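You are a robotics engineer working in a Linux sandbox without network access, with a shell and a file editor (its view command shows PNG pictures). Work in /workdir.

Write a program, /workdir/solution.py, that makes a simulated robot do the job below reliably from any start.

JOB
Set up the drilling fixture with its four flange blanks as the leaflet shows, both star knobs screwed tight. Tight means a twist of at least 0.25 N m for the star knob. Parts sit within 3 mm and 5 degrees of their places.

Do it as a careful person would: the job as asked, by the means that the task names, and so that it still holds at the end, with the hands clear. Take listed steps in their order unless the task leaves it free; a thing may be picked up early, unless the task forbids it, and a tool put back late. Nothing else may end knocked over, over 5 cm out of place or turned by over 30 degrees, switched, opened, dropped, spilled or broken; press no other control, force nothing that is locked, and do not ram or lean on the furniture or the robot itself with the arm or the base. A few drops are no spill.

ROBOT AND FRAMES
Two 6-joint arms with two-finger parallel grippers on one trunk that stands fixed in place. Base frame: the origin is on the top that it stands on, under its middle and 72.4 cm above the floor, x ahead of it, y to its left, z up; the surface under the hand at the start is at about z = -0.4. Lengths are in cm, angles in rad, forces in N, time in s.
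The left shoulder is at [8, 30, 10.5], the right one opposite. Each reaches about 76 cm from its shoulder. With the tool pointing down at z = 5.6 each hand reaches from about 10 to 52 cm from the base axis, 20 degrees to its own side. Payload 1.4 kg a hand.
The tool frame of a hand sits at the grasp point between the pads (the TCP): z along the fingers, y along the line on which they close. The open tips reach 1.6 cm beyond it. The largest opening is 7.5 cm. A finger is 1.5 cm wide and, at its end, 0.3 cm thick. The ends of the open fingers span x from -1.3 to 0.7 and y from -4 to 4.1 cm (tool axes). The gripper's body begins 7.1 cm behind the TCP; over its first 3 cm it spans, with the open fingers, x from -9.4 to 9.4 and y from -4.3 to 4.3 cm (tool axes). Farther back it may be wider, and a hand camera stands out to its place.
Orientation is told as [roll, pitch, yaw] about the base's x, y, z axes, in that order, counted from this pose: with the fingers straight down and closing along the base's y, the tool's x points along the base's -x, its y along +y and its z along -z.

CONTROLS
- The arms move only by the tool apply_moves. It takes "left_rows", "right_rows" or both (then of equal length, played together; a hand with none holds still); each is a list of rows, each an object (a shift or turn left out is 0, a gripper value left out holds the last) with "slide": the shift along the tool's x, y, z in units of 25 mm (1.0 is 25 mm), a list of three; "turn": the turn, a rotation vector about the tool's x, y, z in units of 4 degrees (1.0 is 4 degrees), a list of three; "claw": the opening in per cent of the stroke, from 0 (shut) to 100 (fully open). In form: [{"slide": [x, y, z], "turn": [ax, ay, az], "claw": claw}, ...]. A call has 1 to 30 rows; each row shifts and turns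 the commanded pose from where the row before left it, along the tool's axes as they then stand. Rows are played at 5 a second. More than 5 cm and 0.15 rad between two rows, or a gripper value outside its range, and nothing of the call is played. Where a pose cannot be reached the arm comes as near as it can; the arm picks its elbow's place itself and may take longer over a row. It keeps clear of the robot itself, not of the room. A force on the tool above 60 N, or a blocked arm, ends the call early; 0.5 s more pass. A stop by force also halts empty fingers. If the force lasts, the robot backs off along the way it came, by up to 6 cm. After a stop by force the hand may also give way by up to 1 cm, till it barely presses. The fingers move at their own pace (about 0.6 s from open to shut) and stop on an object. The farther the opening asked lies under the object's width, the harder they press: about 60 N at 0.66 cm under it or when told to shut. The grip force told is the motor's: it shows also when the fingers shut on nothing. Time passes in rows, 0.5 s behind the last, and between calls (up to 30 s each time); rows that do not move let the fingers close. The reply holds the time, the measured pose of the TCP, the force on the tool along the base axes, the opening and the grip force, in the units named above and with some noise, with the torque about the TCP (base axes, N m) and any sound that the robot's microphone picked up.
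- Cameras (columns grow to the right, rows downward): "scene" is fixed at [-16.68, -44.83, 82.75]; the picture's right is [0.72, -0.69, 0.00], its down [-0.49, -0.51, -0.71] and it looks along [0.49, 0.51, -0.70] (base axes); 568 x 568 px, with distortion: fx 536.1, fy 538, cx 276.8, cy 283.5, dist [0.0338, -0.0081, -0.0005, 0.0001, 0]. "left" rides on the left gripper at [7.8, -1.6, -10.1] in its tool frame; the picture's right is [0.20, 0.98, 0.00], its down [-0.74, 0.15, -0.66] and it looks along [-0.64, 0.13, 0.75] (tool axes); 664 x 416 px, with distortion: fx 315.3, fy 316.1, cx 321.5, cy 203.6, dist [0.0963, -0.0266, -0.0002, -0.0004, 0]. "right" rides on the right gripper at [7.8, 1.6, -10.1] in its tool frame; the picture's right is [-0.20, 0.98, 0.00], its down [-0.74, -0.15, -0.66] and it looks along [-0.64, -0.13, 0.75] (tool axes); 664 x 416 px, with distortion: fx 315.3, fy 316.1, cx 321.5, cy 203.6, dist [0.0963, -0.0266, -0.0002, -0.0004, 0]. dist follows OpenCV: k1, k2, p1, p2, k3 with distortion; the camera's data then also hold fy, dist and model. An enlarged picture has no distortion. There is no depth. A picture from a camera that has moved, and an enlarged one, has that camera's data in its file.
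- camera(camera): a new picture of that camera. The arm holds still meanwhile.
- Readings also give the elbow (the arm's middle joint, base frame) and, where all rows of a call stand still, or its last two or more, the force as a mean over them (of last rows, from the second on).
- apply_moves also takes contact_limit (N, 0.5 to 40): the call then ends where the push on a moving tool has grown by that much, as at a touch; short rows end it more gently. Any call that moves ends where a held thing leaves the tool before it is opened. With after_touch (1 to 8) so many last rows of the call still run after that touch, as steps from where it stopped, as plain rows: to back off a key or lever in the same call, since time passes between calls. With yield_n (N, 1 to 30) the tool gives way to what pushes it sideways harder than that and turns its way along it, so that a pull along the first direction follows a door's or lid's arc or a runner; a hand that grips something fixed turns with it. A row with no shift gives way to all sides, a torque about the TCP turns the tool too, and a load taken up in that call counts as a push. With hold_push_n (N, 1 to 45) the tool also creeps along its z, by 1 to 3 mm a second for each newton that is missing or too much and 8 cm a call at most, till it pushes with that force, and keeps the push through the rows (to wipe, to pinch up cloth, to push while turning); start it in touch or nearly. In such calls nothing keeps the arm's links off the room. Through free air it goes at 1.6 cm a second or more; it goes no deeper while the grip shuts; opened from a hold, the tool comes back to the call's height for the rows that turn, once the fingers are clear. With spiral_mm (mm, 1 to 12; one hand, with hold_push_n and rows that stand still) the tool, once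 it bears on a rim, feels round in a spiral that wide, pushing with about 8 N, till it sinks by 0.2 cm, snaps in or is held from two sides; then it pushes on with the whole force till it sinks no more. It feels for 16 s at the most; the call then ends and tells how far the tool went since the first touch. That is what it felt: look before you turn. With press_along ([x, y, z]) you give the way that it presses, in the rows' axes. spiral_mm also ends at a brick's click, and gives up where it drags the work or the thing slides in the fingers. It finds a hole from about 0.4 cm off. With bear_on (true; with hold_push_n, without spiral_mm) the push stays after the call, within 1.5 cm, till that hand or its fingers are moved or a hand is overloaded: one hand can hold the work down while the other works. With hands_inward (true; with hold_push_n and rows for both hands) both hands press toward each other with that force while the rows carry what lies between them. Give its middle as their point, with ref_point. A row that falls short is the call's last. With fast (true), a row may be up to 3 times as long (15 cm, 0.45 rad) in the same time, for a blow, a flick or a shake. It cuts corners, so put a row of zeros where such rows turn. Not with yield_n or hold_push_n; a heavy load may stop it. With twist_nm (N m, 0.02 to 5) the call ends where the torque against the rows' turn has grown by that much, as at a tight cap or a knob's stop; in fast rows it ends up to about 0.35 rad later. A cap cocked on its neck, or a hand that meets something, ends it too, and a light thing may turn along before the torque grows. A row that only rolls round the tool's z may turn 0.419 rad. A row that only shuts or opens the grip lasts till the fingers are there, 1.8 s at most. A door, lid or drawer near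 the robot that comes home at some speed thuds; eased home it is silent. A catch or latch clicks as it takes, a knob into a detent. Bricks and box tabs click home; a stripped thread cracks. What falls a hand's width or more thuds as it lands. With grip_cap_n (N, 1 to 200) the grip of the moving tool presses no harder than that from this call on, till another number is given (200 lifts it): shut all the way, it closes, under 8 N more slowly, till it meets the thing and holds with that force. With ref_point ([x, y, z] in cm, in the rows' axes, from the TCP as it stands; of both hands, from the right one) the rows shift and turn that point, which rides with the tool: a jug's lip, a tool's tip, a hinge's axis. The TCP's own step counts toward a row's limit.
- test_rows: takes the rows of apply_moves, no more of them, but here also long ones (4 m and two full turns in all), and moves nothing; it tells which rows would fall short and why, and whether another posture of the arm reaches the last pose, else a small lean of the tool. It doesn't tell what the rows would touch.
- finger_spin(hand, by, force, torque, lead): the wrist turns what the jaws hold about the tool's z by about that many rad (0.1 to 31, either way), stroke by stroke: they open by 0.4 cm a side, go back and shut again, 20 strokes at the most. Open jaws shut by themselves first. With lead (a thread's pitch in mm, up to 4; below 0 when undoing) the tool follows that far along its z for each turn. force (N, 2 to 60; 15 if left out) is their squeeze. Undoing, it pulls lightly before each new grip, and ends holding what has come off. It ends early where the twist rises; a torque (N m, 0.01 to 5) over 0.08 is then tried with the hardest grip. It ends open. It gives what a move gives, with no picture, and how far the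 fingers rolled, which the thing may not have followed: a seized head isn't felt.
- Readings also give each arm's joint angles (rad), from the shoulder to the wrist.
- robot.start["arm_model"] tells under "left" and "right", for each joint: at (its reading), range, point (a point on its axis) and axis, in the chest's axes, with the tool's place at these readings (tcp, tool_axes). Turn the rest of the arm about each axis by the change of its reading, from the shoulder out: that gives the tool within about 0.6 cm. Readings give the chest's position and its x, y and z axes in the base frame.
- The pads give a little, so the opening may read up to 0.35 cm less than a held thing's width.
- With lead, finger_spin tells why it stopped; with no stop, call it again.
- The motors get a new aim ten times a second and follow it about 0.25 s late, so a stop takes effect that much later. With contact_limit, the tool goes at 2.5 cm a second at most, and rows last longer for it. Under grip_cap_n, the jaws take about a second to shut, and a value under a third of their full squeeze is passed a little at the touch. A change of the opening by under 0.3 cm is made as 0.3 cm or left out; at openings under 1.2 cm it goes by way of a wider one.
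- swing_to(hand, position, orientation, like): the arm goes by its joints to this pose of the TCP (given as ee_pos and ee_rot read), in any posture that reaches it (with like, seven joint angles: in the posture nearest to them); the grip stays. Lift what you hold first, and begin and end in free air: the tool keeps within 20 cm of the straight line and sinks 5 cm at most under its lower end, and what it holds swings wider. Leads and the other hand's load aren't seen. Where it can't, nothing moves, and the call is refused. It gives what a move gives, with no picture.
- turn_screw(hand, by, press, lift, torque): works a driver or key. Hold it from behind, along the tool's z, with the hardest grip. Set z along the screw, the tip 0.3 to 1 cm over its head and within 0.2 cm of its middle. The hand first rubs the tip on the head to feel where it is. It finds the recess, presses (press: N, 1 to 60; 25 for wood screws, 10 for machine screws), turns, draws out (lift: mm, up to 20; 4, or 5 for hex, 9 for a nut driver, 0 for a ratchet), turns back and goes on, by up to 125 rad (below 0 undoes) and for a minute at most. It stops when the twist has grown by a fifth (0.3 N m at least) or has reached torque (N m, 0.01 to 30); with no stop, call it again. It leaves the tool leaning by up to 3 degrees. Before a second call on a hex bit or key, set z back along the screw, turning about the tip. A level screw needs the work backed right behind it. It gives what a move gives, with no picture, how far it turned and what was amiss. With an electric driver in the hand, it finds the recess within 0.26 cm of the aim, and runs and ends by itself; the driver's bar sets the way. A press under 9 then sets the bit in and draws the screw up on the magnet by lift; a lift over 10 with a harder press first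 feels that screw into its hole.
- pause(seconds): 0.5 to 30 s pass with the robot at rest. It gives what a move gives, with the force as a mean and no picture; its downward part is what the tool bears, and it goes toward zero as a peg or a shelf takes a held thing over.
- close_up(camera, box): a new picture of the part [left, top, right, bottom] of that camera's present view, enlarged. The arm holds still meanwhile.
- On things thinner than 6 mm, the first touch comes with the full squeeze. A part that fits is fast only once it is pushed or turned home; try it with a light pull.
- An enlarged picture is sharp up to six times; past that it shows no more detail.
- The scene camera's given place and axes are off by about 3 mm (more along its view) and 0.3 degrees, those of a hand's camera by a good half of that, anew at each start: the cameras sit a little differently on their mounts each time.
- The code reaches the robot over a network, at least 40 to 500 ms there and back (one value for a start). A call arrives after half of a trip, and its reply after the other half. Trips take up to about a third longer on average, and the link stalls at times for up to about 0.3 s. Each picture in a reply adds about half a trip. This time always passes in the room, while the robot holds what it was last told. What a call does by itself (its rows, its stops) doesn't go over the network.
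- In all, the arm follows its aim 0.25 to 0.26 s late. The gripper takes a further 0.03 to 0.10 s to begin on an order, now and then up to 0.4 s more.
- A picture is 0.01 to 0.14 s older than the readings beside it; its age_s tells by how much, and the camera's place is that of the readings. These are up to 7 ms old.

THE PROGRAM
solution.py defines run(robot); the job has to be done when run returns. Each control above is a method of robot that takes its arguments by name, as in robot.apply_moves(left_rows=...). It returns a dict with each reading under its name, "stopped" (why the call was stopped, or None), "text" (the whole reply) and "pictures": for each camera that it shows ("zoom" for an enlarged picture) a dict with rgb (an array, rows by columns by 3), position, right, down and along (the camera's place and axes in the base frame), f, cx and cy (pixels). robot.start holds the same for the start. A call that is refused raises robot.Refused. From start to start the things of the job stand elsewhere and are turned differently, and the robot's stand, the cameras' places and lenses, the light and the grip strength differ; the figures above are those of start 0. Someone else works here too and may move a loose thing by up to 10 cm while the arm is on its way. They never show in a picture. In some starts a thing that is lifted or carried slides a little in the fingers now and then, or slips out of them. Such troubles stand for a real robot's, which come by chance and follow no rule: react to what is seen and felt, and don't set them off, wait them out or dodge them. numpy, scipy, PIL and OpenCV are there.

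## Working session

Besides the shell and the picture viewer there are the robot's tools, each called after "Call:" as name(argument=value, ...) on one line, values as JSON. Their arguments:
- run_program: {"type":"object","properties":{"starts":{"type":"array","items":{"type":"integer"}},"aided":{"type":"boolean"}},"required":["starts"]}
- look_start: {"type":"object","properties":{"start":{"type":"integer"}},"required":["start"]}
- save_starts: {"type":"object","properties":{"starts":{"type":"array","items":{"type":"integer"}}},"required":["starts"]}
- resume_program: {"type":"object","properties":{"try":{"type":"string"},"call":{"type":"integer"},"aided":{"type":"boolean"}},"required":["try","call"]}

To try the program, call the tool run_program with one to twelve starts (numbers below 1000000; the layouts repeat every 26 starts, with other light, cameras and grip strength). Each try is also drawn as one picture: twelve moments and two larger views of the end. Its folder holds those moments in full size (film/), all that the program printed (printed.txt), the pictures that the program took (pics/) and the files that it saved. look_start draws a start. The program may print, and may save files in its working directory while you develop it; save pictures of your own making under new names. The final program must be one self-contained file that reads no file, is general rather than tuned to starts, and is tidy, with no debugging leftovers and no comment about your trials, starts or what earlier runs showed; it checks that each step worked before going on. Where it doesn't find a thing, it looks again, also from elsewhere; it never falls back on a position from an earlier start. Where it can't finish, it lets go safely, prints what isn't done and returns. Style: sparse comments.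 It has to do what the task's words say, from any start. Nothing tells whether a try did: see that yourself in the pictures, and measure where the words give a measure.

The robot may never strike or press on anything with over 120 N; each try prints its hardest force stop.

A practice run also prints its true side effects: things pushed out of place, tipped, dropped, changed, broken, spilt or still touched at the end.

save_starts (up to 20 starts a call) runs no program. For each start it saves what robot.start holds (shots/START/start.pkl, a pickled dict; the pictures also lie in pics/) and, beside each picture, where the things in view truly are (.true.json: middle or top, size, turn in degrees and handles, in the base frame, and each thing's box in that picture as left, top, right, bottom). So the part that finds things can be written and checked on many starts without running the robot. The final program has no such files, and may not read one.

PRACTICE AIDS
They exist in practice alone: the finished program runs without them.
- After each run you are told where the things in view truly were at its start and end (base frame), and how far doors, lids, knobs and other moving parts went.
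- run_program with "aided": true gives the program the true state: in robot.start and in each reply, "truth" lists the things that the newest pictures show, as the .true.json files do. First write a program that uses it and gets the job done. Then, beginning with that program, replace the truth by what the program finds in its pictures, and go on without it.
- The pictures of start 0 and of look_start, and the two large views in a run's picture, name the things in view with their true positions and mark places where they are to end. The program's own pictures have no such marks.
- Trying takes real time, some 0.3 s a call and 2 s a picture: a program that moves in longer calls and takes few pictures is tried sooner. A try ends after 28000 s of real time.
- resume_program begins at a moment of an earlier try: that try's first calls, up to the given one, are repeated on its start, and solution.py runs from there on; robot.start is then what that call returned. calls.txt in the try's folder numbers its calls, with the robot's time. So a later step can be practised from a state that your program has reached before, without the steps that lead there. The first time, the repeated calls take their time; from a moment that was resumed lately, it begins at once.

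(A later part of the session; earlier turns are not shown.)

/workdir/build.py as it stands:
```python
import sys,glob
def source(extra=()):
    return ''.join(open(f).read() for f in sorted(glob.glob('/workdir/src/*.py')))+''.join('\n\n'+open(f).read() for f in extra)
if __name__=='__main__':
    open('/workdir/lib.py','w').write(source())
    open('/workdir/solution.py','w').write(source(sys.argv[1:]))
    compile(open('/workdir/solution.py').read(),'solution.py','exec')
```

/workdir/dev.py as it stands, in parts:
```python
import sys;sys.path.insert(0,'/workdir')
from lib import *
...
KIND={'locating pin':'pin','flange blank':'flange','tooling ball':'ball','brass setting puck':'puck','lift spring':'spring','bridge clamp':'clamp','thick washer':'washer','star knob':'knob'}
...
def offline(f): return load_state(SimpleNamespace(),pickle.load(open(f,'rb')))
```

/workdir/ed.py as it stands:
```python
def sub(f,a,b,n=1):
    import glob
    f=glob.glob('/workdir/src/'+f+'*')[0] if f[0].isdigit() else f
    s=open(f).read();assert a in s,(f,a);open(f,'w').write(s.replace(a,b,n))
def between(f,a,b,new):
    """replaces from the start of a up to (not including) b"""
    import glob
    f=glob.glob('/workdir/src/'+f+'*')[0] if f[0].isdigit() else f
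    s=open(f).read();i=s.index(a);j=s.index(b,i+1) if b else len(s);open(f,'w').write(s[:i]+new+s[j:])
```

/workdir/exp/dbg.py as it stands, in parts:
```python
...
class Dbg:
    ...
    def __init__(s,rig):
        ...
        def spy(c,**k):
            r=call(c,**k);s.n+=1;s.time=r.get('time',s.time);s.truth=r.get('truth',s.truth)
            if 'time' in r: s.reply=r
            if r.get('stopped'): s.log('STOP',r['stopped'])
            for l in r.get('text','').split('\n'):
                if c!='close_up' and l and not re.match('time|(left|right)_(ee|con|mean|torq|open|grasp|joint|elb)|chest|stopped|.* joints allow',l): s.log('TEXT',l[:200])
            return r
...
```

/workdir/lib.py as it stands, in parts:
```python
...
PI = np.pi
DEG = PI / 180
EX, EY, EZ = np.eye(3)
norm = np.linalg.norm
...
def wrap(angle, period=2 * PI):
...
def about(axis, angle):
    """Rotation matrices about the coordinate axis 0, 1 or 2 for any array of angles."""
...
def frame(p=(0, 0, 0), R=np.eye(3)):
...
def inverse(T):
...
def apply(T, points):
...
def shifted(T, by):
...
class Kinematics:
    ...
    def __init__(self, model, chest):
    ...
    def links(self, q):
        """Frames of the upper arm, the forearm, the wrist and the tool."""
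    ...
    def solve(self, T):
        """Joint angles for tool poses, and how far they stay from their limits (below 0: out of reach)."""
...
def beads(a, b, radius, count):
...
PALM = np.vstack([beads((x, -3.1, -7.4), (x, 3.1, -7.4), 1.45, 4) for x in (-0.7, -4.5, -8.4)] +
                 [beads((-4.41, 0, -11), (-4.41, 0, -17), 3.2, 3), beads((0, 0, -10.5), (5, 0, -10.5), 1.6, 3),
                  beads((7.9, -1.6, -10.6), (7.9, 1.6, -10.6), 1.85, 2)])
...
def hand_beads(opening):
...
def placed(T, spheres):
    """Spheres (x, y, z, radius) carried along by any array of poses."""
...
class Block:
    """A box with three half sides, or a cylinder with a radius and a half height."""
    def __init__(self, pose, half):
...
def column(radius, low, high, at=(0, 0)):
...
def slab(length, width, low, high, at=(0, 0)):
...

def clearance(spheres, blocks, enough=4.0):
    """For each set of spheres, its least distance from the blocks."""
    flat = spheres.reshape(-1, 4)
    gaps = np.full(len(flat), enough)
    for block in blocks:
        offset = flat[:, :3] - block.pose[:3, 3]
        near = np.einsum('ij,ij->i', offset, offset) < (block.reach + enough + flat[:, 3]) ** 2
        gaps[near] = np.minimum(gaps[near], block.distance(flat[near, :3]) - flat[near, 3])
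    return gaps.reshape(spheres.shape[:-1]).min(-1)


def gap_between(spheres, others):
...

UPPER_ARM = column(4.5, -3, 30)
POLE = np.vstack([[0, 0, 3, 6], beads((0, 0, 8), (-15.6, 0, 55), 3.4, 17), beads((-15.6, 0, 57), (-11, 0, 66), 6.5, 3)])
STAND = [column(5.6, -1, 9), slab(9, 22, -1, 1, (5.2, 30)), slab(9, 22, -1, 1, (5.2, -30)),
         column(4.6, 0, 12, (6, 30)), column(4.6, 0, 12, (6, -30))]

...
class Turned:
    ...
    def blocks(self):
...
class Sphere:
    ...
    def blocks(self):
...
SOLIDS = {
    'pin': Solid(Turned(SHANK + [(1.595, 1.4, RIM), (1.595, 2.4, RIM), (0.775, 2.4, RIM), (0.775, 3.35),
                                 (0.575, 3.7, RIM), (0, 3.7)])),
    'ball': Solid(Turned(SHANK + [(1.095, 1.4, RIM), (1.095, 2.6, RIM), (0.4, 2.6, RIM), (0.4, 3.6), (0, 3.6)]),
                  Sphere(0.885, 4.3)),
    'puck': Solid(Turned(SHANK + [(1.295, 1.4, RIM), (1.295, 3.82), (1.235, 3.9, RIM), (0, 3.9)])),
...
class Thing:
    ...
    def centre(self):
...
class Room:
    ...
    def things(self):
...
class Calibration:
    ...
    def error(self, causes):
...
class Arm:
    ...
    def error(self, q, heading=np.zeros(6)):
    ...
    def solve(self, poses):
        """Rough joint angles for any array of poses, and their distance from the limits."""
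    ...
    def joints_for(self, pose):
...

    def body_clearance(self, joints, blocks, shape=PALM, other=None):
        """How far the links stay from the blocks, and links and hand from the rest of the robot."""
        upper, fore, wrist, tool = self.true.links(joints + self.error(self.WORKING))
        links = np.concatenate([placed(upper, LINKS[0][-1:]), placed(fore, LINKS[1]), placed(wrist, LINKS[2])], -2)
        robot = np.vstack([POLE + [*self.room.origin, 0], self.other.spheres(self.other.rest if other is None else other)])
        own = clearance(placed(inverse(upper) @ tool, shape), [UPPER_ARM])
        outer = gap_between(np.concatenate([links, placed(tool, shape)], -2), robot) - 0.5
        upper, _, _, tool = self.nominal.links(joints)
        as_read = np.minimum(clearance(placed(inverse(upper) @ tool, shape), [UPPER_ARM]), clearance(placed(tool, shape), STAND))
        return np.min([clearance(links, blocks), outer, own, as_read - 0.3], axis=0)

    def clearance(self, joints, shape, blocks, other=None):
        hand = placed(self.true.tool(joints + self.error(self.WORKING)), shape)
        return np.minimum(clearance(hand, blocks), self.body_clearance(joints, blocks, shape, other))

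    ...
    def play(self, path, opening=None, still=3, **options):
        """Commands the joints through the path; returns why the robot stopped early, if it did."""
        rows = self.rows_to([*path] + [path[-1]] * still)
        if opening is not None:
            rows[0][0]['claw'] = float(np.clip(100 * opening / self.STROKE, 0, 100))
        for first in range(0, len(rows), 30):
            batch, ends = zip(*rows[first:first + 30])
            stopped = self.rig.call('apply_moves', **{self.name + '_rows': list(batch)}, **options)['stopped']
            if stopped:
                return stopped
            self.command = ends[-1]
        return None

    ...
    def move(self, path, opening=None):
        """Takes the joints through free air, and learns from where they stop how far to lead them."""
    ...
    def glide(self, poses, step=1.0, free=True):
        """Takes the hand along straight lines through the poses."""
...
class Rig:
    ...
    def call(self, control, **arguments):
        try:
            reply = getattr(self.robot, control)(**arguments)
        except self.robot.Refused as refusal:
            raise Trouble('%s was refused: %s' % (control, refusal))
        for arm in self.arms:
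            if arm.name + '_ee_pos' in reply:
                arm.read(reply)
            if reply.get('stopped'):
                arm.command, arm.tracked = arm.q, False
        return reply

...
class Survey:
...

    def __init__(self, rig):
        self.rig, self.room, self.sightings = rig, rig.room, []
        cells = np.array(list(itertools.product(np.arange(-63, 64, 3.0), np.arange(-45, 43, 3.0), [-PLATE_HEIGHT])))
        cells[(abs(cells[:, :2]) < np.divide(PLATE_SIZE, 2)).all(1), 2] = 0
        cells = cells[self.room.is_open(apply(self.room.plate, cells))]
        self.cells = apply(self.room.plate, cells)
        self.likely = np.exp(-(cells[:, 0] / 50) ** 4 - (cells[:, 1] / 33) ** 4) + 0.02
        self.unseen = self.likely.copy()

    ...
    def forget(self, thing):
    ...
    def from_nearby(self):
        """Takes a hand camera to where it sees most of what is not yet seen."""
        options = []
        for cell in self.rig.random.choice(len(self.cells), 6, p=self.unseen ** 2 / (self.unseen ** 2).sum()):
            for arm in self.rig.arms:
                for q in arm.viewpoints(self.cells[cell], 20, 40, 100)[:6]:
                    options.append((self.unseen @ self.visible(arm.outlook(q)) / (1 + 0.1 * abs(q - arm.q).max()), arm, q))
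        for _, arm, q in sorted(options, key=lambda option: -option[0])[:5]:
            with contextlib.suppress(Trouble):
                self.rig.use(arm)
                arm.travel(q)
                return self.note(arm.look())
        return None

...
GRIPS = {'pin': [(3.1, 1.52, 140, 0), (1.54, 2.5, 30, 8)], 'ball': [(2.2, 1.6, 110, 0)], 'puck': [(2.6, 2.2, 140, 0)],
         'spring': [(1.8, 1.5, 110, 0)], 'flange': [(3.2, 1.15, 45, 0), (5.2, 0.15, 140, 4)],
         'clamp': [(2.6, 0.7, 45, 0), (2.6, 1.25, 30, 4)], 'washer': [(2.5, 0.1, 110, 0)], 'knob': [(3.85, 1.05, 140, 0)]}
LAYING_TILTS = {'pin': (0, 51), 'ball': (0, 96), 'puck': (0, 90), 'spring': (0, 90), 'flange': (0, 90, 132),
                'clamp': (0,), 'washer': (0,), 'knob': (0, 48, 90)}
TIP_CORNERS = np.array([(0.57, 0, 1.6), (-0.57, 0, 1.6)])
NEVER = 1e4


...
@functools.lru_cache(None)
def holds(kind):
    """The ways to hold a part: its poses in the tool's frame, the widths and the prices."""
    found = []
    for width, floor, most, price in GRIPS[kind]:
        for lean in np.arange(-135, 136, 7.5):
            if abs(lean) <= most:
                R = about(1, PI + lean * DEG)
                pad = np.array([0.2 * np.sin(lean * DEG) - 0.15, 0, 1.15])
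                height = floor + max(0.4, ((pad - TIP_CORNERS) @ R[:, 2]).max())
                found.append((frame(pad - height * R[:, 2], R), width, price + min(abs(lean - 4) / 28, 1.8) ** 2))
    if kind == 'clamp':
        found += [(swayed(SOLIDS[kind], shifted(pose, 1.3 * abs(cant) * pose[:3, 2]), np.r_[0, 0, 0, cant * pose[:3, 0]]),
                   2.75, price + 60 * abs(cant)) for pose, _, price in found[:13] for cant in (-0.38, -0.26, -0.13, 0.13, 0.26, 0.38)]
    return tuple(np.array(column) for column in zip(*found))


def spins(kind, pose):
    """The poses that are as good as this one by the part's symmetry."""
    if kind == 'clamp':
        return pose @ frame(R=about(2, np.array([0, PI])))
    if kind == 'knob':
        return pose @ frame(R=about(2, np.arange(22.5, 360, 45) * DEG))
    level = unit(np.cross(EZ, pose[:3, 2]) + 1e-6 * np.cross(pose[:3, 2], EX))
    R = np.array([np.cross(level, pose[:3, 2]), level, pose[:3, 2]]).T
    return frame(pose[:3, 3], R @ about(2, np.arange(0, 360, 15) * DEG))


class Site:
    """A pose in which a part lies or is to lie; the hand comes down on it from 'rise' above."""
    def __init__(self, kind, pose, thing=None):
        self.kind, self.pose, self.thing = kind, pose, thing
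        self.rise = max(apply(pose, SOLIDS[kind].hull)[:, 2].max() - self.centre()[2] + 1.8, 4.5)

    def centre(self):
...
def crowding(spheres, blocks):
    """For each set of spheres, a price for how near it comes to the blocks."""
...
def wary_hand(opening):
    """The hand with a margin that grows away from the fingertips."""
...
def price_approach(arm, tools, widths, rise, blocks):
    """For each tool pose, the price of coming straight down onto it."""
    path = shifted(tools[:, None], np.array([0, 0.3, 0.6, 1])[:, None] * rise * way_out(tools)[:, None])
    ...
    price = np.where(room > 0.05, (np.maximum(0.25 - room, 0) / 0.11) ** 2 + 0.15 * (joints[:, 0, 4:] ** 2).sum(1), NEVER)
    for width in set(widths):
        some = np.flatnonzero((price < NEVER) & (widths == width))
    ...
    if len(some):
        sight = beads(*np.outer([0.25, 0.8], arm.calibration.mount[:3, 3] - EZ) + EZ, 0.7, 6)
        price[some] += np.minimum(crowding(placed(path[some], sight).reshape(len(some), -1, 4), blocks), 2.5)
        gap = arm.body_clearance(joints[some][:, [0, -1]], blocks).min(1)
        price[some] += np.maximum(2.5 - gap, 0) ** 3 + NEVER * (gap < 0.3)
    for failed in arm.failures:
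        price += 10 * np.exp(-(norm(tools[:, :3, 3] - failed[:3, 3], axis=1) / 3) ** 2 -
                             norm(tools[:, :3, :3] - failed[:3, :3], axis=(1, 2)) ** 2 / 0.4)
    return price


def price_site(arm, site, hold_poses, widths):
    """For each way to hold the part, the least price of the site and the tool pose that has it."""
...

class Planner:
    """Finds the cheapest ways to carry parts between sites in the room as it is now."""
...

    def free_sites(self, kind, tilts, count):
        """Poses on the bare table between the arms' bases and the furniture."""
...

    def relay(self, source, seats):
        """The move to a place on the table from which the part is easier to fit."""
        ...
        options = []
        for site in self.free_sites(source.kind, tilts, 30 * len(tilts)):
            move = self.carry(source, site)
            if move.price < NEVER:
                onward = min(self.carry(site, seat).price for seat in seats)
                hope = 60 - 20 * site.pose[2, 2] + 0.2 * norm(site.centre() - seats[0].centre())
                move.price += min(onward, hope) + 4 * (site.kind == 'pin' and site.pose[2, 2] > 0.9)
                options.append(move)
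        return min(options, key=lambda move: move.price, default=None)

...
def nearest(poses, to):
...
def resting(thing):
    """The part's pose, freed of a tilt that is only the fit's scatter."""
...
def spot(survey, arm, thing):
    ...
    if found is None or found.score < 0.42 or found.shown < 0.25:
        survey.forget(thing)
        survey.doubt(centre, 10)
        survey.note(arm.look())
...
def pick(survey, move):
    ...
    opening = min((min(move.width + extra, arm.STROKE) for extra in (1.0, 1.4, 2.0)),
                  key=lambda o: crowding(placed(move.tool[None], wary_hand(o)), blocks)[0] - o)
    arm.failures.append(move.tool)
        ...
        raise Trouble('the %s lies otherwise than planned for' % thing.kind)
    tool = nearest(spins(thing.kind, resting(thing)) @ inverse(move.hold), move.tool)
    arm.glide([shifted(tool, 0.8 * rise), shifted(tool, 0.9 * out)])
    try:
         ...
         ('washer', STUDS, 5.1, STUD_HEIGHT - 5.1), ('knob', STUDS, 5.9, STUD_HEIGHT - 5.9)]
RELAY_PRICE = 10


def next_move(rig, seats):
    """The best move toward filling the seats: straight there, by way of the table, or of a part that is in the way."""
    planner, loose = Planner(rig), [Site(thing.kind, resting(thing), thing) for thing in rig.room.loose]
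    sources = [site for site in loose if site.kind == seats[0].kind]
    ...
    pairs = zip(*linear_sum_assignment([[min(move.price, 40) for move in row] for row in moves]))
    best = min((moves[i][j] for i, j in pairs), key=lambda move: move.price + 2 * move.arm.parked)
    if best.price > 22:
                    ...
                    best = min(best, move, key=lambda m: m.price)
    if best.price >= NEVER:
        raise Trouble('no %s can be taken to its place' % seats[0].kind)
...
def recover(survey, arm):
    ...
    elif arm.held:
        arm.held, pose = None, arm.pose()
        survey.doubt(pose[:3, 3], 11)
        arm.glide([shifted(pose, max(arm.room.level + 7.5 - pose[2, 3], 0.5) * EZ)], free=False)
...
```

```bash
cd /workdir && cat > /tmp/p.py <<'E'
import sys;sys.path.insert(0,'/workdir')
from ed import *
sub('25',"UPPER_ARM = column(4.5, -3, 30)\n","""UPPER_ARM = [slab(8.2, 5.4, 0, 30), Block(frame(R=about(0, PI / 2)), (4.4, 3.3))]
ARM_BASES = [slab(9.2, width, -1, top, (6, y)) for width, top in ((22, 2), (18.8, 6.3)) for y in (30, -30)]
""")
sub('25',"column(4.6, 0, 12, (6, 30)), column(4.6, 0, 12, (6, -30))]","slab(7.6, 9, 0, 9, (6, 30)), slab(7.6, 9, 0, 9, (6, -30))]")
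between('60',"        own = clearance(placed(inverse(upper) @ tool","    def clearance(",'''        own = clearance(placed(inverse(upper) @ tool, shape), UPPER_ARM) + 1.0
        outer = gap_between(np.concatenate([links, placed(tool, shape)], -2), robot) - 0.3
        upper, _, _, tool = self.nominal.links(joints)
        as_read = np.minimum(clearance(placed(inverse(upper) @ tool, shape), UPPER_ARM), clearance(placed(tool, shape), ARM_BASES))
        return np.min([clearance(links, blocks), outer, own, as_read + 0.3], axis=0)

''')
sub('60',"def body_clearance(self, joints, blocks, shape=PALM, other=None):","def body_clearance(self, joints, shape, blocks, other=None):")
sub('60',"self.body_clearance(joints, blocks, shape, other)","self.body_clearance(joints, shape, blocks, other)")
between('80',"    for width in set(widths):","    for failed in",'''    sight = beads(*np.outer([0.25, 0.8], arm.calibration.mount[:3, 3] - EZ) + EZ, 0.7, 6)
    for width in set(widths):
        some = np.flatnonzero((price < NEVER) & (widths == width))
        if len(some):
            price[some] += crowding(placed(path[some], wary_hand(width + 1.0)).reshape(len(some), -1, 4), blocks)
            some = some[price[some] < NEVER]
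        if len(some):
            price[some] += np.minimum(crowding(placed(path[some], sight).reshape(len(some), -1, 4), blocks), 2.5)
            gap = arm.body_clearance(joints[some][:, [0, 2, 3]], hand_beads(width + 1.0), blocks).min(1)
            price[some] += 3 * np.maximum(2.3 - gap, 0) ** 3 + NEVER * (gap < 0.1)
''')
sub('60',"            if reply.get('stopped'):\n","            if reply.get('stopped') or arm.name + ' hand out of reach' in reply.get('text', ''):\n")
sub('60','''            stopped = self.rig.call('apply_moves', **{self.name + '_rows': list(batch)}, **options)['stopped']
            if stopped:
                return stopped
            self.command = ends[-1]
''','''            reply = self.rig.call('apply_moves', **{self.name + '_rows': list(batch)}, **options)
            if reply['stopped']:
                return reply['stopped']
            if 'out of reach' not in reply['text']:
                self.command = ends[-1]
''')
sub('85','''                  key=lambda o: crowding(placed(move.tool[None], wary_hand(o)), blocks)[0] - o)''','''                  key=lambda o: crowding(placed(move.tool[None], wary_hand(o)), blocks)[0] - o -
                  9 * min(arm.body_clearance(arm.joints_for(move.tool), hand_beads(o), []), 2.5))''')
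E
python /tmp/p.py; python build.py; cat > t_a.py <<'E'
from dev import *
rig,s=offline('runs/012_start15/state.pkl');room=rig.room;room.furniture=[];room.loose=[];room.origin*=0;room.level=-.4
for a in rig.arms: a.calibration.values*=0;a.true.base=a.nominal.base
for n in range(26):
    T={}
    for f in glob.glob(f'shots/{n}/pics/*.true.json'):
        J=json.load(open(f));J=J if isinstance(J,list) else J.get('things',J)
        for t in J:
            if t['name'] in KIND: T[tuple(t['centre'])]=t
    for c,t in T.items():
        r=np.hypot(c[0]-6,abs(c[1])-30);p=np.hypot(c[0],c[1]);k=KIND[t['name']]
        if r<12.5 or r>60 or p<12 or (r>54 and k=='clamp'):
            if n==2222: print(t)
            R=about(2,t.get('yaw',t.get('turn',0))*DEG);S=Site(k,frame([*c[:2],-.4],R));o=[]
            for a in rig.arms:
                H=holds(k);P,tools=price_site(a,S,*H[:2]);j=(P+H[2]).argmin();h=H[0][j]
                if P[j]<NEVER: o.append('%s %.0f+%.0f lean %.0f cant %.0f gap %.1f'%(a.name,P[j],H[2][j],np.arctan2(-h[0,2],-h[2,2])/DEG,h[1,2]/DEG,a.body_clearance(a.solve(tools[j])[0],hand_beads(H[1][j]+1),[])))
            print(n,k,c[:2],'r%.0f'%r,'rel %.0f'%(wrap(t.get('yaw',t.get('turn',0))*DEG-np.arctan2(c[1]-30*np.sign(c[1]),c[0]-6),PI)/DEG) if k=='clamp' else '',*o)
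print(t)
E
python t_a.py
```

```text
0 flange (11.5, -0.6) r30  left 0+0 lean -0 cant 0 gap 2.2 right 0+0 lean -0 cant 0 gap 2.4
0 pin (14.1, 35.1) r10  left 9+1 lean -23 cant 0 gap 0.9
1 spring (15.9, 22.9) r12  left 0+0 lean -0 cant 0 gap 2.2 right 0+1 lean 30 cant 0 gap 2.4
1 spring (11.9, -1.3) r29  left 0+0 lean 7 cant 0 gap 2.8 right 0+0 lean 7 cant 0 gap 2.9
3 flange (14.3, -24.1) r10  left 1+2 lean 45 cant 0 gap 1.6 right 4+1 lean -23 cant 0 gap 1.3
4 clamp (8.9, -2.9) r27 rel -7 left 20+8 lean -7 cant -7 gap 0.6 right 12+9 lean 38 cant 7 gap 0.9
6 clamp (70.1, -45.4) r66 rel -54
8 clamp (10.7, -1.9) r28 rel 25 left 1+0 lean -7 cant 0 gap 1.9 right 1+1 lean 38 cant 0 gap 2.1
10 ball (11.0, 0.2) r30  left 0+0 lean -0 cant 0 gap 2.1 right 0+0 lean -0 cant 0 gap 2.2
11 flange (15.4, -29.7) r9  right 15+0 lean -15 cant 0 gap 0.6
11 clamp (59.3, -55.8) r59 rel -87
12 pin (5.1, -8.5) r22  left 3+1 lean -23 cant 0 gap 1.5 right 1+1 lean -23 cant 0 gap 1.9
13 ball (71.6, 21.0) r66  left 0+3 lean 52 cant 0 gap 4.0
14 clamp (56.9, -58.2) r58 rel 36 right 1+1 lean 38 cant 0 gap 4.0
15 flange (16.9, -28.1) r11  left 1+2 lean 45 cant 0 gap 1.8 right 0+1 lean -23 cant 0 gap 1.8
15 clamp (59.5, -50.1) r57 rel -84 right 36+16 lean -0 cant -15 gap 4.0
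16 spring (13.0, 33.2) r8 
16 clamp (15.5, 22.3) r12 rel 88 left 1+1 lean -30 cant 0 gap 2.7 right 10+8 lean 22 cant 7 gap 0.9
17 clamp (57.2, -51.6) r56 rel 31 right 0+1 lean 30 cant 0 gap 4.0
18 clamp (64.8, -43.0) r60 rel 29 right 1+2 lean 45 cant 0 gap 4.0
18 spring (6.3, 8.2) r22  left 0+0 lean -15 cant 0 gap 2.0 right 0+0 lean -15 cant 0 gap 2.0
19 pin (65.8, 42.1) r61  left 0+1 lean 38 cant 0 gap 4.0
21 pin (66.0, 40.4) r61  left 0+1 lean 38 cant 0 gap 4.0
21 spring (68.2, 45.0) r64  left 0+2 lean 45 cant 0 gap 4.0
22 clamp (49.6, -63.3) r55 rel 17 right 0+1 lean 30 cant 0 gap 4.0
22 washer (16.6, -29.0) r11  left 12+2 lean 45 cant 0 gap 0.9 right 3+1 lean -23 cant 0 gap 1.7
24 flange (16.2, 25.7) r11  left 0+1 lean -23 cant 0 gap 2.1 right 0+2 lean 45 cant 0 gap 2.8
24 flange (7.9, 8.1) r22  left 0+0 lean -7 cant 0 gap 2.2 right 0+0 lean -0 cant 0 gap 2.0
24 flange (0.8, -10.8) r20  left 1+0 lean -15 cant 0 gap 1.7 right 0+0 lean -7 cant 0 gap 2.2
{'name': 'thick washer', 'centre': [54.4, -16.9, -0.6], 'size': [2.5, 2.5, 0.8], 'yaw': -91.0, 'tilt': 0, 'foot_top_z': [-1.0, -0.2]}
```

```bash
cd /workdir && cat > /tmp/p.py <<'E'
import sys;sys.path.insert(0,'/workdir')
from ed import *
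between('80',"def holds(kind):","def spins",'''def holds(kind, awkward=False):
    """The ways to hold a part: its poses in the tool's frame, the widths and the prices.

    Awkward holds, canted or off the middle, serve where a part is too near or too far for the others.
    """
    found = []
    cants = np.arange(-0.5, 0.51, 0.125) if awkward else [0]
    offsets = (-4.5, -2.5, 0, 2.5, 4.5) if awkward and kind == 'clamp' else [0]
    for (width, floor, most, price), lean, cant, offset in itertools.product(
            GRIPS[kind][:1] if awkward else GRIPS[kind], np.arange(-135, 136, 7.5), cants, offsets):
        if abs(lean) <= (53 if awkward else most):
            R = about(1, PI + lean * DEG)
            pad = np.array([0.2 * np.sin(lean * DEG) - 0.15, 0, 1.15])
            pivot = pad + (0.55 - max(0.4, ((pad - TIP_CORNERS) @ R[:, 2]).max())) * R[:, 2]
            pose = frame(pivot, R @ about(0, cant)) @ frame([offset, 0, -floor - 0.55])
            found.append((pose, width, price + min(abs(lean - 4) / 28, 1.8) ** 2 + 25 * abs(cant) ** 0.7 + 1.5 * abs(offset)))
    return tuple(np.array(column) for column in zip(*found))


''')
between('80',"    def __init__(self, rig):\n        self.rig, self.room","    def free_sites",'''    def __init__(self, rig, awkward=False):
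        self.rig, self.room, self.awkward = rig, rig.room, awkward
        self.priced = functools.lru_cache(None)(lambda arm, site: price_site(arm, site, *holds(site.kind, awkward)[:2]))

    def carry(self, source, target):
        poses, widths, prices = holds(source.kind, self.awkward)
        best = SimpleNamespace(price=NEVER)
        for arm in self.rig.arms:
            taking, tools = self.priced(arm, source)
            some = np.argsort(prices + taking)[:min(50, (taking < 100).sum())]
            if len(some):
                total = (prices + taking)[some] + price_site(arm, target, poses[some], widths[some])[0]
                k = some[total.argmin()]
                if total.min() < best.price:
                    best = SimpleNamespace(price=total.min(), arm=arm, source=source, target=target,
                                           hold=poses[k], width=widths[k], tool=tools[k])
        return best

''')
sub('80',"def relay(self, source, seats):","def relay(self, source, seats, then):")
sub('80',"onward = min(self.carry(site, seat).price for seat in seats)","onward = min(then.carry(seat, site).price for seat in seats)")
sub('80',"30 * len(tilts)):","24 * len(tilts)):")
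sub('80',"""        options = []
        for site in self.free""","""        best = SimpleNamespace(price=NEVER)
        for site in self.free""")
sub('80',"            if move.price < NEVER:\n                onward","            if move.price < best.price - 2:\n                onward")
sub('80',"""                options.append(move)
        return min(options, key=lambda move: move.price, default=None)""","""                best = cheapest(best, move)
        best.price += RELAY_PRICE
        return best""")
sub('80',"NEVER = 1e4\n","NEVER, RELAY_PRICE = 1e4, 10\n")
sub('80',"class Planner:","""def cheapest(*moves):
    return min(moves, key=lambda move: move.price)


class Planner:""")
sub('90',"RELAY_PRICE = 10\n","")
between('90',"    best = min((moves[i][j]","    if best.price >= NEVER",'''    best = min((moves[i][j] for i, j in pairs), key=lambda move: move.price + 2 * (move.price < NEVER and move.arm.parked))
    if best.price > 22:
        best = cheapest(best, *(planner.relay(source, seats, planner) for source in sources))
    if best.price > 30:
        best = cheapest(best, *(Planner(rig, awkward=True).relay(source, seats, planner) for source in sources))
    if best.price > 90:
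        for site in loose:
            if 0 < min(norm(site.centre() - other.centre()) for other in sources + seats) < SOLIDS[site.kind].reach + 5:
                move = cheapest(*(planner.carry(site, to) for to in planner.free_sites(site.kind, LAYING_TILTS[site.kind], 12)))
                move.price += 70
                best = cheapest(best, move)
''')
sub('85','''        survey.forget(thing)
        arm.failures.pop()''','''        survey.forget(thing)
        arm.failures.pop()''')
sub('90',"        arm.held, pose = None, arm.pose()\n","        arm.held, pose = None, arm.pose()\n")
E
python /tmp/p.py; python build.py; sed -i 's/H=holds(k);/H=holds(k,True);/; s/if r<12.5 or r>60 or p<12 or/if r<10.5 or (p<12 and k=="clamp") or/' t_a.py; python t_a.py | head -n -1;  python t_plan.py runs/012_start*/state.pkl
```

```text
0 pin (14.1, 35.1) r10  left 1+7 lean -23 cant -7 gap 1.8 right 23+16 lean 52 cant 21 gap 0.7
3 flange (14.3, -24.1) r10  left 1+2 lean 45 cant 0 gap 1.6 right 4+1 lean -23 cant 0 gap 1.3
4 clamp (8.9, -2.9) r27 rel -7 left 2+7 lean -7 cant 0 gap 1.8 right 7+7 lean -15 cant 0 gap 1.2
6 clamp (70.1, -45.4) r66 rel -54 right 4+18 lean 45 cant 14 gap 4.0
8 clamp (10.7, -1.9) r28 rel 25 left 1+0 lean -7 cant 0 gap 1.9 right 1+1 lean 38 cant 0 gap 2.1
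11 flange (15.4, -29.7) r9  left 3+9 lean 52 cant 7 gap 2.1 right 2+7 lean -23 cant 7 gap 1.6
11 clamp (59.3, -55.8) r59 rel -87 right 15+13 lean 7 cant 21 gap 4.0
14 clamp (56.9, -58.2) r58 rel 36 right 1+1 lean 38 cant 0 gap 4.0
15 clamp (59.5, -50.1) r57 rel -84 right 6+10 lean -7 cant -14 gap 4.0
16 spring (13.0, 33.2) r8  left 8+10 lean -23 cant -14 gap 1.1 right 24+15 lean 45 cant 21 gap 0.4
17 clamp (57.2, -51.6) r56 rel 31 right 0+1 lean 30 cant 0 gap 4.0
18 clamp (64.8, -43.0) r60 rel 29 right 1+2 lean 45 cant 0 gap 4.0
22 clamp (49.6, -63.3) r55 rel 17 right 0+1 lean 30 cant 0 gap 4.0
012_start0 pi:l2 pi:l2 pi:l2 pi:l7 ba:l2 pu:r1 sp:l0 sp:l0 fl:l0 fl:l0 fl:l0 fl:r0 cl:r3 cl:l18 wa:l3 wa:l3 kn:l0 kn:l0 cpu 26
012_start15 pi:r2 pi:r2 pi:l3 piT52:l16>T51 piT51:r2 ba:r2 pu:r0 sp:r1 sp:l1 fl:r0 fl:r0 fl:r0 fl:r0 cl:r1 FAIL clamp wa:r3 wa:r11 kn:r0 kn:l1 cpu 22
012_start24 pi:l2 pi:l2 pi:l2 pi:l2 ba:l2 pu:l0 sp:l0 sp:l0 fl:l0 fl:l0 fl:l2 fl:r2 cl:l0 cl:l2 wa:l4 wa:l4 kn:l0 kn:l0 cpu 31
012_start3 pi:l3 pi:r2 pi:r2 piT127:l18>T51 piT51:r3 ba:r2 puT91:r24>T90 puT90:l11 sp:r0 sp:r0 fl:r0 fl:r0 fl:r0 fl:l8 cl:r2 cl:r2 wa:r3 wa:l39 kn:l1 kn:r0 cpu 34
```

```bash
cd /workdir && python - <<'E'
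import sys;sys.path.insert(0,'/workdir')
from ed import *
sub('80',"self.rise = max(apply(pose, SOLIDS[kind].hull)[:, 2].max() - self.centre()[2] + 1.8, 4.5)","self.rise = apply(pose, SOLIDS[kind].hull)[:, 2].max() - self.centre()[2] + 2.0")
E
python build.py; cat > t_b.py <<'E'
from dev import *
for n,kind in ((15,'clamp'),(3,'washer')):
  rig,s=offline(f'runs/012_start{n}/state.pkl');room=rig.room
  for t in room.loose:
    if t.kind==kind:
        S=Site(kind,resting(t),t);print(t.pose[:3,3],room.level,[(o.kind,(o.centre()-t.centre()).round(1)) for o in room.things() if 0<norm(o.centre()-t.centre())<o.solid.reach+3])
        for a in rig.arms:
            H=holds(kind,True);P,tools=price_site(a,S,*H[:2]);print(a.name,a.true.base,a.error(a.WORKING))
            for j in np.argsort(P+H[2])[:2]:
                h=H[0][j];q,rm=a.solve(tools[j])
                if P[j]<NEVER: print('  %.0f+%.0f lean %.0f cant %.0f'%(P[j],H[2][j],np.arctan2(-h[0,2],-h[2,2])/DEG,h[1,2]/DEG),q,rm,[(b.half,crowding(placed(tools[j][None],wary_hand(H[1][j]+1)),[b])) for b in room.blocks([t]) if crowding(placed(tools[j][None],wary_hand(H[1][j]+1)),[b])>1])
E
python t_b.py
```

```text
[ 60.776 -50.405  -1.402] -1.007918435982166 []
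left [ 5.621 30.264  9.885] [ 0.009  0.002  0.004 -0.023  0.01   0.013]
right [  5.472 -29.811   9.665] [-0.003  0.002 -0.008 -0.033 -0.005 -0.066]
[ 48.123 -36.556  -1.337] -1.007918435982166 []
left [ 5.621 30.264  9.885] [ 0.009  0.002  0.004 -0.023  0.01   0.013]
right [  5.472 -29.811   9.665] [-0.003  0.002 -0.008 -0.033 -0.005 -0.066]
  1+0 lean -0 cant 0 [-0.067  0.76   1.207  1.213  0.005  1.094] 0.32275030847815156 [(array([200., 200.,  25.]), array([1.122]))]
  1+0 lean 7 cant 0 [-0.113  0.685  1.316  1.117  0.12   1.136] 0.41894795266733165 [(array([200., 200.,  25.]), array([1.121]))]
[25.078 25.185 -0.788] -0.49777108711842155 [('board', array([12.9, -5.8,  0.9]))]
left [ 6.445 29.839 10.56 ] [ 0.022  0.004  0.017  0.009 -0.009 -0.004]
  36+0 lean 7 cant 0 [-0.269 -0.172  2.423  0.73   0.007 -0.011] 0.6314452346197776 [(array([200., 200.,  25.]), array([36.146]))]
  36+0 lean -0 cant 0 [-0.27  -0.031  2.317  0.825  0.009 -0.009] 0.7108475287137653 [(array([200., 200.,  25.]), array([36.236]))]
right [  7.23  -29.878  10.005] [-0.006  0.004 -0.013  0.043  0.007 -0.022]
  38+1 lean 30 cant 0 [1.258 0.972 0.879 0.733 0.021 0.071] 0.4192485152658143 [(array([200., 200.,  25.]), array([37.856]))]
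  39+1 lean 38 cant 0 [ 1.328  0.881  1.088  0.556 -0.324 -0.42 ] 0.6278928136140212 [(array([200., 200.,  25.]), array([38.36]))]
[35.82   3.778 -0.525] -0.49777108711842155 [('plate', array([ -0.3, -17.8,   0.7])), ('ball', array([4.8, 0.4, 2.2]))]
left [ 6.445 29.839 10.56 ] [ 0.022  0.004  0.017  0.009 -0.009 -0.004]
  2+0 lean 7 cant 0 [-0.797  0.519  1.582  1.011 -0.122 -1.577] 0.4824827372533289 [(array([200., 200.,  25.]), array([2.013]))]
  3+0 lean -0 cant 0 [-0.856  0.527  1.592  0.993  0.009 -1.517] 0.5420332756044304 [(array([200., 200.,  25.]), array([2.015]))]
right [  7.23  -29.878  10.005] [-0.006  0.004 -0.013  0.043  0.007 -0.022]
  3+0 lean 22 cant 0 [ 0.895  0.506  1.629  0.604 -0.145 -0.319] 0.9322569493664795 [(array([200., 200.,  25.]), array([2.039]))]
  3+0 lean 15 cant 0 [ 0.878  0.629  1.414  0.848 -0.156 -0.573] 0.6874388264630437 [(array([200., 200.,  25.]), array([2.026]))]
```

```bash
cd /workdir && python - <<'E'
import sys;sys.path.insert(0,'/workdir')
from ed import *
sub('90',"[Site(thing.kind, resting(thing), thing) for thing in rig.room.loose]","[site_of(rig.room, thing) for thing in rig.room.loose]")
sub('90',"def next_move","""def site_of(room, thing):
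    pose = resting(thing)
    return Site(thing.kind, shifted(pose, max(room.level - apply(pose, thing.solid.hull)[:, 2].min(), 0) * EZ), thing)


def next_move""")
sub('85','''    tool = nearest(spins(thing.kind, resting(thing)) @ inverse(move.hold), move.tool)
    arm.glide([shifted(tool, 0.8 * rise)''','''    tool = nearest(spins(thing.kind, resting(thing)) @ inverse(move.hold), move.tool)
    arm.glide([shifted(tool, 0.9 * rise)''')
E
python build.py exp/state.py exp/dbg.py exp/e7.py;python t_plan.py runs/012_start15/state.pkl runs/012_start3/state.pkl
```

```text
012_start15 pi:r2 pi:r2 pi:l3 piT52:l16>T51 piT51:r2 ba:r2 pu:r0 sp:r1 sp:l1 fl:r0 fl:r0 fl:r0 fl:r0 cl:r1 FAIL clamp wa:r2 wa:r3 kn:r0 kn:l1 cpu 25
012_start3 pi:l3 pi:r2 pi:r2 piT127:l18>T51 piT51:r3 ba:r2 puT91:r24>T90 puT90:l11 sp:r0 sp:r0 fl:r0 fl:r0 fl:r0 fl:l6 cl:r2 cl:r2 wa:r3 wa:l4 kn:l0 kn:r0 cpu 27
```

Call:
resume_program(try="012_start0", call=41)

```text
start 0: the program ran to its end; ended at 678 s after 415 calls; force stops 1, the hardest at 76 N; side effects: none; picture: runs/021_start0/film.png
truly, at the start (base frame, cm): locating pin middle [50.4, 10.5, 1.4], turned 160.0 degrees; flange blank middle [11.5, -0.6, 0.7], turned 161.0 degrees; locating pin middle [30.3, 31.0, 1.4], turned -128.0 degrees; flange blank middle [28.1, -28.5, 0.7], turned 54.0 degrees; locating pin middle [36.5, 26.2, 1.4], turned -31.0 degrees; flange blank middle [14.0, 18.2, 0.7], turned 75.0 degrees; locating pin middle [14.1, 35.1, 1.4], turned 143.0 degrees; flange blank middle [25.5, -12.8, 0.7], turned -48.0 degrees; tooling ball middle [44.4, 55.7, 2.2], turned 151.0 degrees; brass setting puck middle [46.8, -4.1, 1.5], turned -139.0 degrees; lift spring middle [43.8, 25.1, 1.1],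 turned -43.0 degrees; bridge clamp middle [45.1, -29.0, 0.5], turned 86.0 degrees; thick washer middle [57.3, 35.8, 0.0], turned -159.0 degrees; lift spring middle [27.1, 38.0, 1.1], turned 179.0 degrees; bridge clamp middle [7.8, -10.9, 0.5], turned 112.0 degrees; thick washer middle [19.0, 24.2, 0.0], turned 125.0 degrees
truly, at the end (base frame, cm): locating pin middle [31.7, 18.2, 2.2], turned 160.0 degrees; flange blank middle [11.5, -0.6, 0.7], turned 161.0 degrees; locating pin middle [40.5, 16.2, 2.2], turned -113.0 degrees; flange blank middle [28.1, -28.5, 0.7], turned 54.0 degrees; locating pin middle [28.7, 4.5, 2.2], turned 10.0 degrees; flange blank middle [14.0, 18.2, 0.7], turned 75.0 degrees; locating pin middle [37.5, 2.6, 2.2], turned -128.0 degrees; flange blank middle [25.5, -12.8, 0.7], turned -48.0 degrees; tooling ball middle [30.3, 11.3, 3.0], turned 89.0 degrees; brass setting puck middle [39.0, 9.4, 2.3], turned -140.0 degrees; lift spring middle [36.2, 17.2, 3.3], turned -134.0 degrees; bridge clamp middle [45.1, -29.0, 0.5], turned 86.0 degrees; thick washer middle [57.3, 35.8, 0.0], turned -159.0 degrees; lift spring middle [33.1, 3.5, 3.3], turned 104.0 degrees; bridge clamp middle [7.8, -10.9, 0.5], turned 112.0 degrees; thick washer middle [19.0, 24.2, 0.0], turned 125.0 degrees
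Trying again: the left hand was held up (stopped in row 17 (left hand): the force on the tool passed its limit at 76 N (the readings are from after the stop); the commanded pose is now the measured one)
Trying again: the spring does not go home
Trying again: the spring does not go home
Trying again: the right hand was held up (stopped in row 8 (right hand): the held thing left the tool; the commanded pose is now the measured one)
Trying again: the right arm fell short (None)
Trying again: no free way for the left arm
Trying again: no free way for the left arm
Trying again: no free way for the right arm
Trying again: no free way for the right arm
Trying again: no free way for the left arm
Trying again: no free way for the right arm
Trying again: no free way for the left arm
Trying again: no free way for the right arm
real 791
```

```bash
cd /workdir && cat > lg.sh <<'E'
# lg.sh run first last [exclude]
awk -v a=$2 -v b=$3 '$1>=a && $1<=b' runs/$1/log.txt | grep -v "${4:-zzzz}" | cut -c1-${5:-150}
E
chmod +x lg.sh; grep "PICK\|DONE\|STOP\|TEXT" runs/021_start0/log.txt | cut -c1-120 | head -50
```

```text
0 0s PICK pin left 29.6 31.2 1.3; lean 7 w 3.1 price 1.9 -> -7. 4.5 0.5;
27 130s   DONE 0.76 1.00 -0.1 0. -0.1 0. 0.1 0. ;
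27 130s PICK pin left 49.7 10.7 1.2; lean 15 w 3.1 price 2.0 -> -7. -4.5 0.5;
52 161s   DONE 0.76 1.00 -0.2 0.4 -0. -0. 0.1 -0. ;
52 161s PICK pin left 35.8 26.3 1.3; lean 15 w 3.1 price 2.3 -> 7. -4.5 0.5;
76 190s   DONE 0.82 1.00 -0.3 0.3 -0.1 -0. 0.2 -0. ;
76 190s PICK pin left 13.5 35.5 1.3; lean -23 w 3.1 price 6.6 -> 7. 4.5 0.5;
107 229s   DONE 0.79 1.00 -0.1 0.1 -0.3 -0.1 -0.1 0. ;
107 229s PICK ball left 43.8 56.1 1.9; lean 15 w 2.2 price 1.8 -> 0. -4.5 1.2;
136 265s   DONE 0.68 0.91 0. 0.3 0.3 -0.1 0.1 0. ;
136 265s PICK puck right 46.2 -3.9 1.2; lean 22 w 2.6 price 0.7 -> 0. 4.5 0.6;
173 312s   DONE 0.89 0.89 -0.1 0.5 0. -0.1 0.1 0. ;
173 312s PICK spring left 43.1 25.4 0.9; lean 7 w 1.8 price 0.4 -> -7. 0. 1.5;
208 360s STOP stopped in row 17 (left hand): the force on the tool passed its limit at 76 N (the readings are from after
208 360s TEXT stops so far: 1, the hardest at 76 N
209 363s TEXT stops so far: 1, the hardest at 76 N
210 364s TEXT stops so far: 1, the hardest at 76 N
211 367s TEXT stops so far: 1, the hardest at 76 N
213 369s TEXT stops so far: 1, the hardest at 76 N
215 371s TEXT stops so far: 1, the hardest at 76 N
216 373s TEXT stops so far: 1, the hardest at 76 N
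217 375s TEXT stops so far: 1, the hardest at 76 N
218 377s TEXT stops so far: 1, the hardest at 76 N
219 377s PICK spring left 26.4 38.4 1. ; lean 15 w 1.8 price 0.4 -> 7. -0. 1.5;
220 382s TEXT stops so far: 1, the hardest at 76 N
222 385s TEXT stops so far: 1, the hardest at 76 N
224 387s TEXT stops so far: 1, the hardest at 76 N
225 388s TEXT stops so far: 1, the hardest at 76 N
226 390s TEXT stops so far: 1, the hardest at 76 N
228 394s TEXT stops so far: 1, the hardest at 76 N
231 396s TEXT stops so far: 1, the hardest at 76 N
234 398s TEXT stops so far: 1, the hardest at 76 N
236 400s TEXT stops so far: 1, the hardest at 76 N
238 401s TEXT stops so far: 1, the hardest at 76 N
240 403s TEXT stops so far: 1, the hardest at 76 N
242 405s TEXT stops so far: 1, the hardest at 76 N
244 406s TEXT stops so far: 1, the hardest at 76 N
246 408s TEXT stops so far: 1, the hardest at 76 N
248 410s TEXT stops so far: 1, the hardest at 76 N
249 412s TEXT stops so far: 1, the hardest at 76 N
250 416s TEXT stops so far: 1, the hardest at 76 N
253 418s TEXT stops so far: 1, the hardest at 76 N
256 423s TEXT stops so far: 1, the hardest at 76 N
257 425s TEXT stops so far: 1, the hardest at 76 N
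260 429s TEXT stops so far: 1, the hardest at 76 N
261 431s TEXT stops so far: 1, the hardest at 76 N
264 435s TEXT stops so far: 1, the hardest at 76 N
265 438s TEXT stops so far: 1, the hardest at 76 N
267 440s TEXT stops so far: 1, the hardest at 76 N
268 442s TEXT stops so far: 1, the hardest at 76 N
```

```bash
cd /workdir && sed -i "s/|.\* joints allow'/|.* joints allow|stops so far'/" exp/dbg.py && ./lg.sh 021_start0 196 219 TEXT 130; ./lg.sh 021_start0 246 272 TEXT 130; ./lg.sh 021_start0 380 420 "stops so\|plate 0" 200 | head -24; python ov.py 021_start0 176 272
```

```text
196 345s     plate 0.90 169 corr -0.4 0.2 -0.1; off -0.7 0.4 -4.3 0.2 0.3 -0. ;
198 347s     plate 0.87 168 corr 0.9 0.1 -0.1; off 1.9 -0.9 -4.5 -0. -0.2 -0. ;
200 349s     plate 0.88 169 corr -0.2 -0.2 -0.3; off 0.8 -0.3 -4.6 0. -0.1 0. ;
202 350s     plate 0.88 169 corr -0. -0.2 -0.1; off 0.7 -0.3 -4.6 0. -0.1 -0. ;
204 352s     plate 0.88 169 corr 0. -0. -0.; off 0.8 -0.3 -4.7 0. -0.1 0. ;
206 354s     plate 0.90 170 corr -0.5 -0.2 0.4; off -0.9 0.4 -4.4 0.2 0.3 -0. ;
207 356s   lowered 0.94 -0.1 0.5 5. -0.5 -1.4 -0. ; F [-1.9, 0.9, -0.2]
208 360s STOP stopped in row 17 (left hand): the force on the tool passed its limit at 76 N (the readings are from after the stop)
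211 367s   travel left lag -5. -19. 14. -13. 5. 10.;
212 367s   held 0.65 0.55 change -3.7 0.1 2.6 0.1 -3.5 -0. ; vs plan -3.9 0.2 1. ; open 1.76
213 369s   travel left lag -6. 12. -20. 14. 15. 6.;
214 369s   held 0.64 0.55 change -0.3 0. 0.6 0.7 0.5 0. ; vs plan -4.2 0.2 1.5; open 1.76
219 377s   spot spring 0.80 1.00 moved -0.03 -0.01 -0.08; tilt 0 low 0.13
219 377s PICK spring left 26.4 38.4 1. ; lean 15 w 1.8 price 0.4 -> 7. -0. 1.5;
247 408s     plate 0.81 105 corr 0.9 -0.4 0. ; off 0.1 -0.2 -7.2 0.3 0.9 -0. ;
248 410s   lowered 1.22 0.5 -0.2 1.7 -0.7 -0.1 -0. ; F [-1.6, 1.0, 0.5]
249 412s   lowered 0.73 0.7 -0.4 7. -1.3 -0.7 0. ; F [-1.4, 0.9, 0.6]
251 416s     plate 0.86 61 corr -0.3 0.7 -0.3; off 2.1 -1.5 67. -0.6 -0.1 -0. ;
252 416s   held 0.51 0.48 change -0.7 -0. 0.2 0.2 -1.8 -0. ; vs plan -0.4 0.1 -0.8; open 1.76
254 418s     plate 0.84 63 corr 0. -0.1 -0.2; off 1.2 -0.9 67.1 0.3 0.3 0. ;
255 418s   held 0.52 0.49 change -0.1 -0. -0. 0. -0.4 -0. ; vs plan -0.4 0.1 -0.8; open 1.76
258 425s     plate 0.83 70 corr 0.6 -0.4 -0.1; off 1.7 -2. 66.6 0.5 -0.1 -0. ;
259 425s   held 0.53 0.46 change -0.7 -0. 0.2 0.5 -0.8 -0.1; vs plan -1.1 0. -0.6; open 1.76
262 431s     plate 0.84 65 corr 0.2 -0.1 -0.5; off 1.5 -1.7 66.8 0.6 0.2 0. ;
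263 431s   held 0.54 0.48 change -0.6 -0.1 -0.4 -0.2 -2.9 0. ; vs plan -1.7 -0.1 -1. ; open 1.76
265 438s   travel left lag -1. 13. 11. -13. -3. 10.;
266 438s   held 0.63 0.57 change 0.1 -0. -0.2 0. -0.2 -0. ; vs plan -1.6 -0.1 -1.2; open 1.76
271 446s   spot spring 0.73 1.00 moved 0.09 -0.15 -0.2 ; tilt 1 low 0.27
271 446s PICK spring left 9.6 9.2 0.9; lean 15 w 1.8 price 0.6 -> -7. 0. 1.5;
272 450s   travel left lag -3. -12. 12. -13. -2. -1.;
383 599s   held 0.69 0.43 change -0.8 0.1 -0.6 0.1 -2.5 -0. ; vs plan -4.8 0.1 -1.1; open 1.76
387 606s   held 0.67 0.43 change -1.3 0.1 -0.4 -0.9 -3.8 0. ; vs plan -6.1 0.2 -1.5; open 1.76
388 609s STOP stopped in row 8 (right hand): the held thing left the tool; the commanded pose is now the measured one
404 628s   travel right lag -4. -28. 9. 15. 21. 12.;
406 634s   travel right lag -8. -23. 7. -8. 20. -10.;
407 634s PICK spring left 32.5 3.7 3.1; lean 15 w 1.8 price 2.2 -> 7. -0. 1.5;
409 644s   travel right lag -5. -18. -15. 11. -10. 11.;
410 645s PICK spring left 32.5 3.7 3.1; lean 15 w 1.8 price 2.4 -> 7. -0. 1.5;
410 645s PICK spring right 32.5 3.7 3.1; lean 15 w 1.8 price 2.5 -> 7. -0. 1.5;
411 653s   travel left lag -7. 9. 15. -15. 12. 1.;
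411 653s PICK spring right 32.5 3.7 3.1; lean 15 w 1.8 price 2.9 -> 7. -0. 1.5;
411 653s PICK spring left 32.5 3.7 3.1; lean -7 w 1.8 price 4.5 -> 7. -0. 1.5;
412 663s   travel right lag 4. -24. 9. -10. 14. 0.;
412 663s PICK spring right 32.5 3.7 3.1; lean -7 w 1.8 price 5.1 -> 7. -0. 1.5;
413 667s   travel left lag -4. -14. 15. -14. -16. 11.;
413 667s PICK spring left 32.5 3.7 3.1; lean -0 w 1.8 price 5.5 -> 7. -0. 1.5;
414 673s   travel right lag -2. 10. 7. 15. -9. 4.;
414 673s PICK spring right 32.5 3.7 3.1; lean -7 w 1.8 price 5.6 -> 7. -0. 1.5;
415 678s   travel left lag 1. -4. 12. -6. 17. 2.;
```

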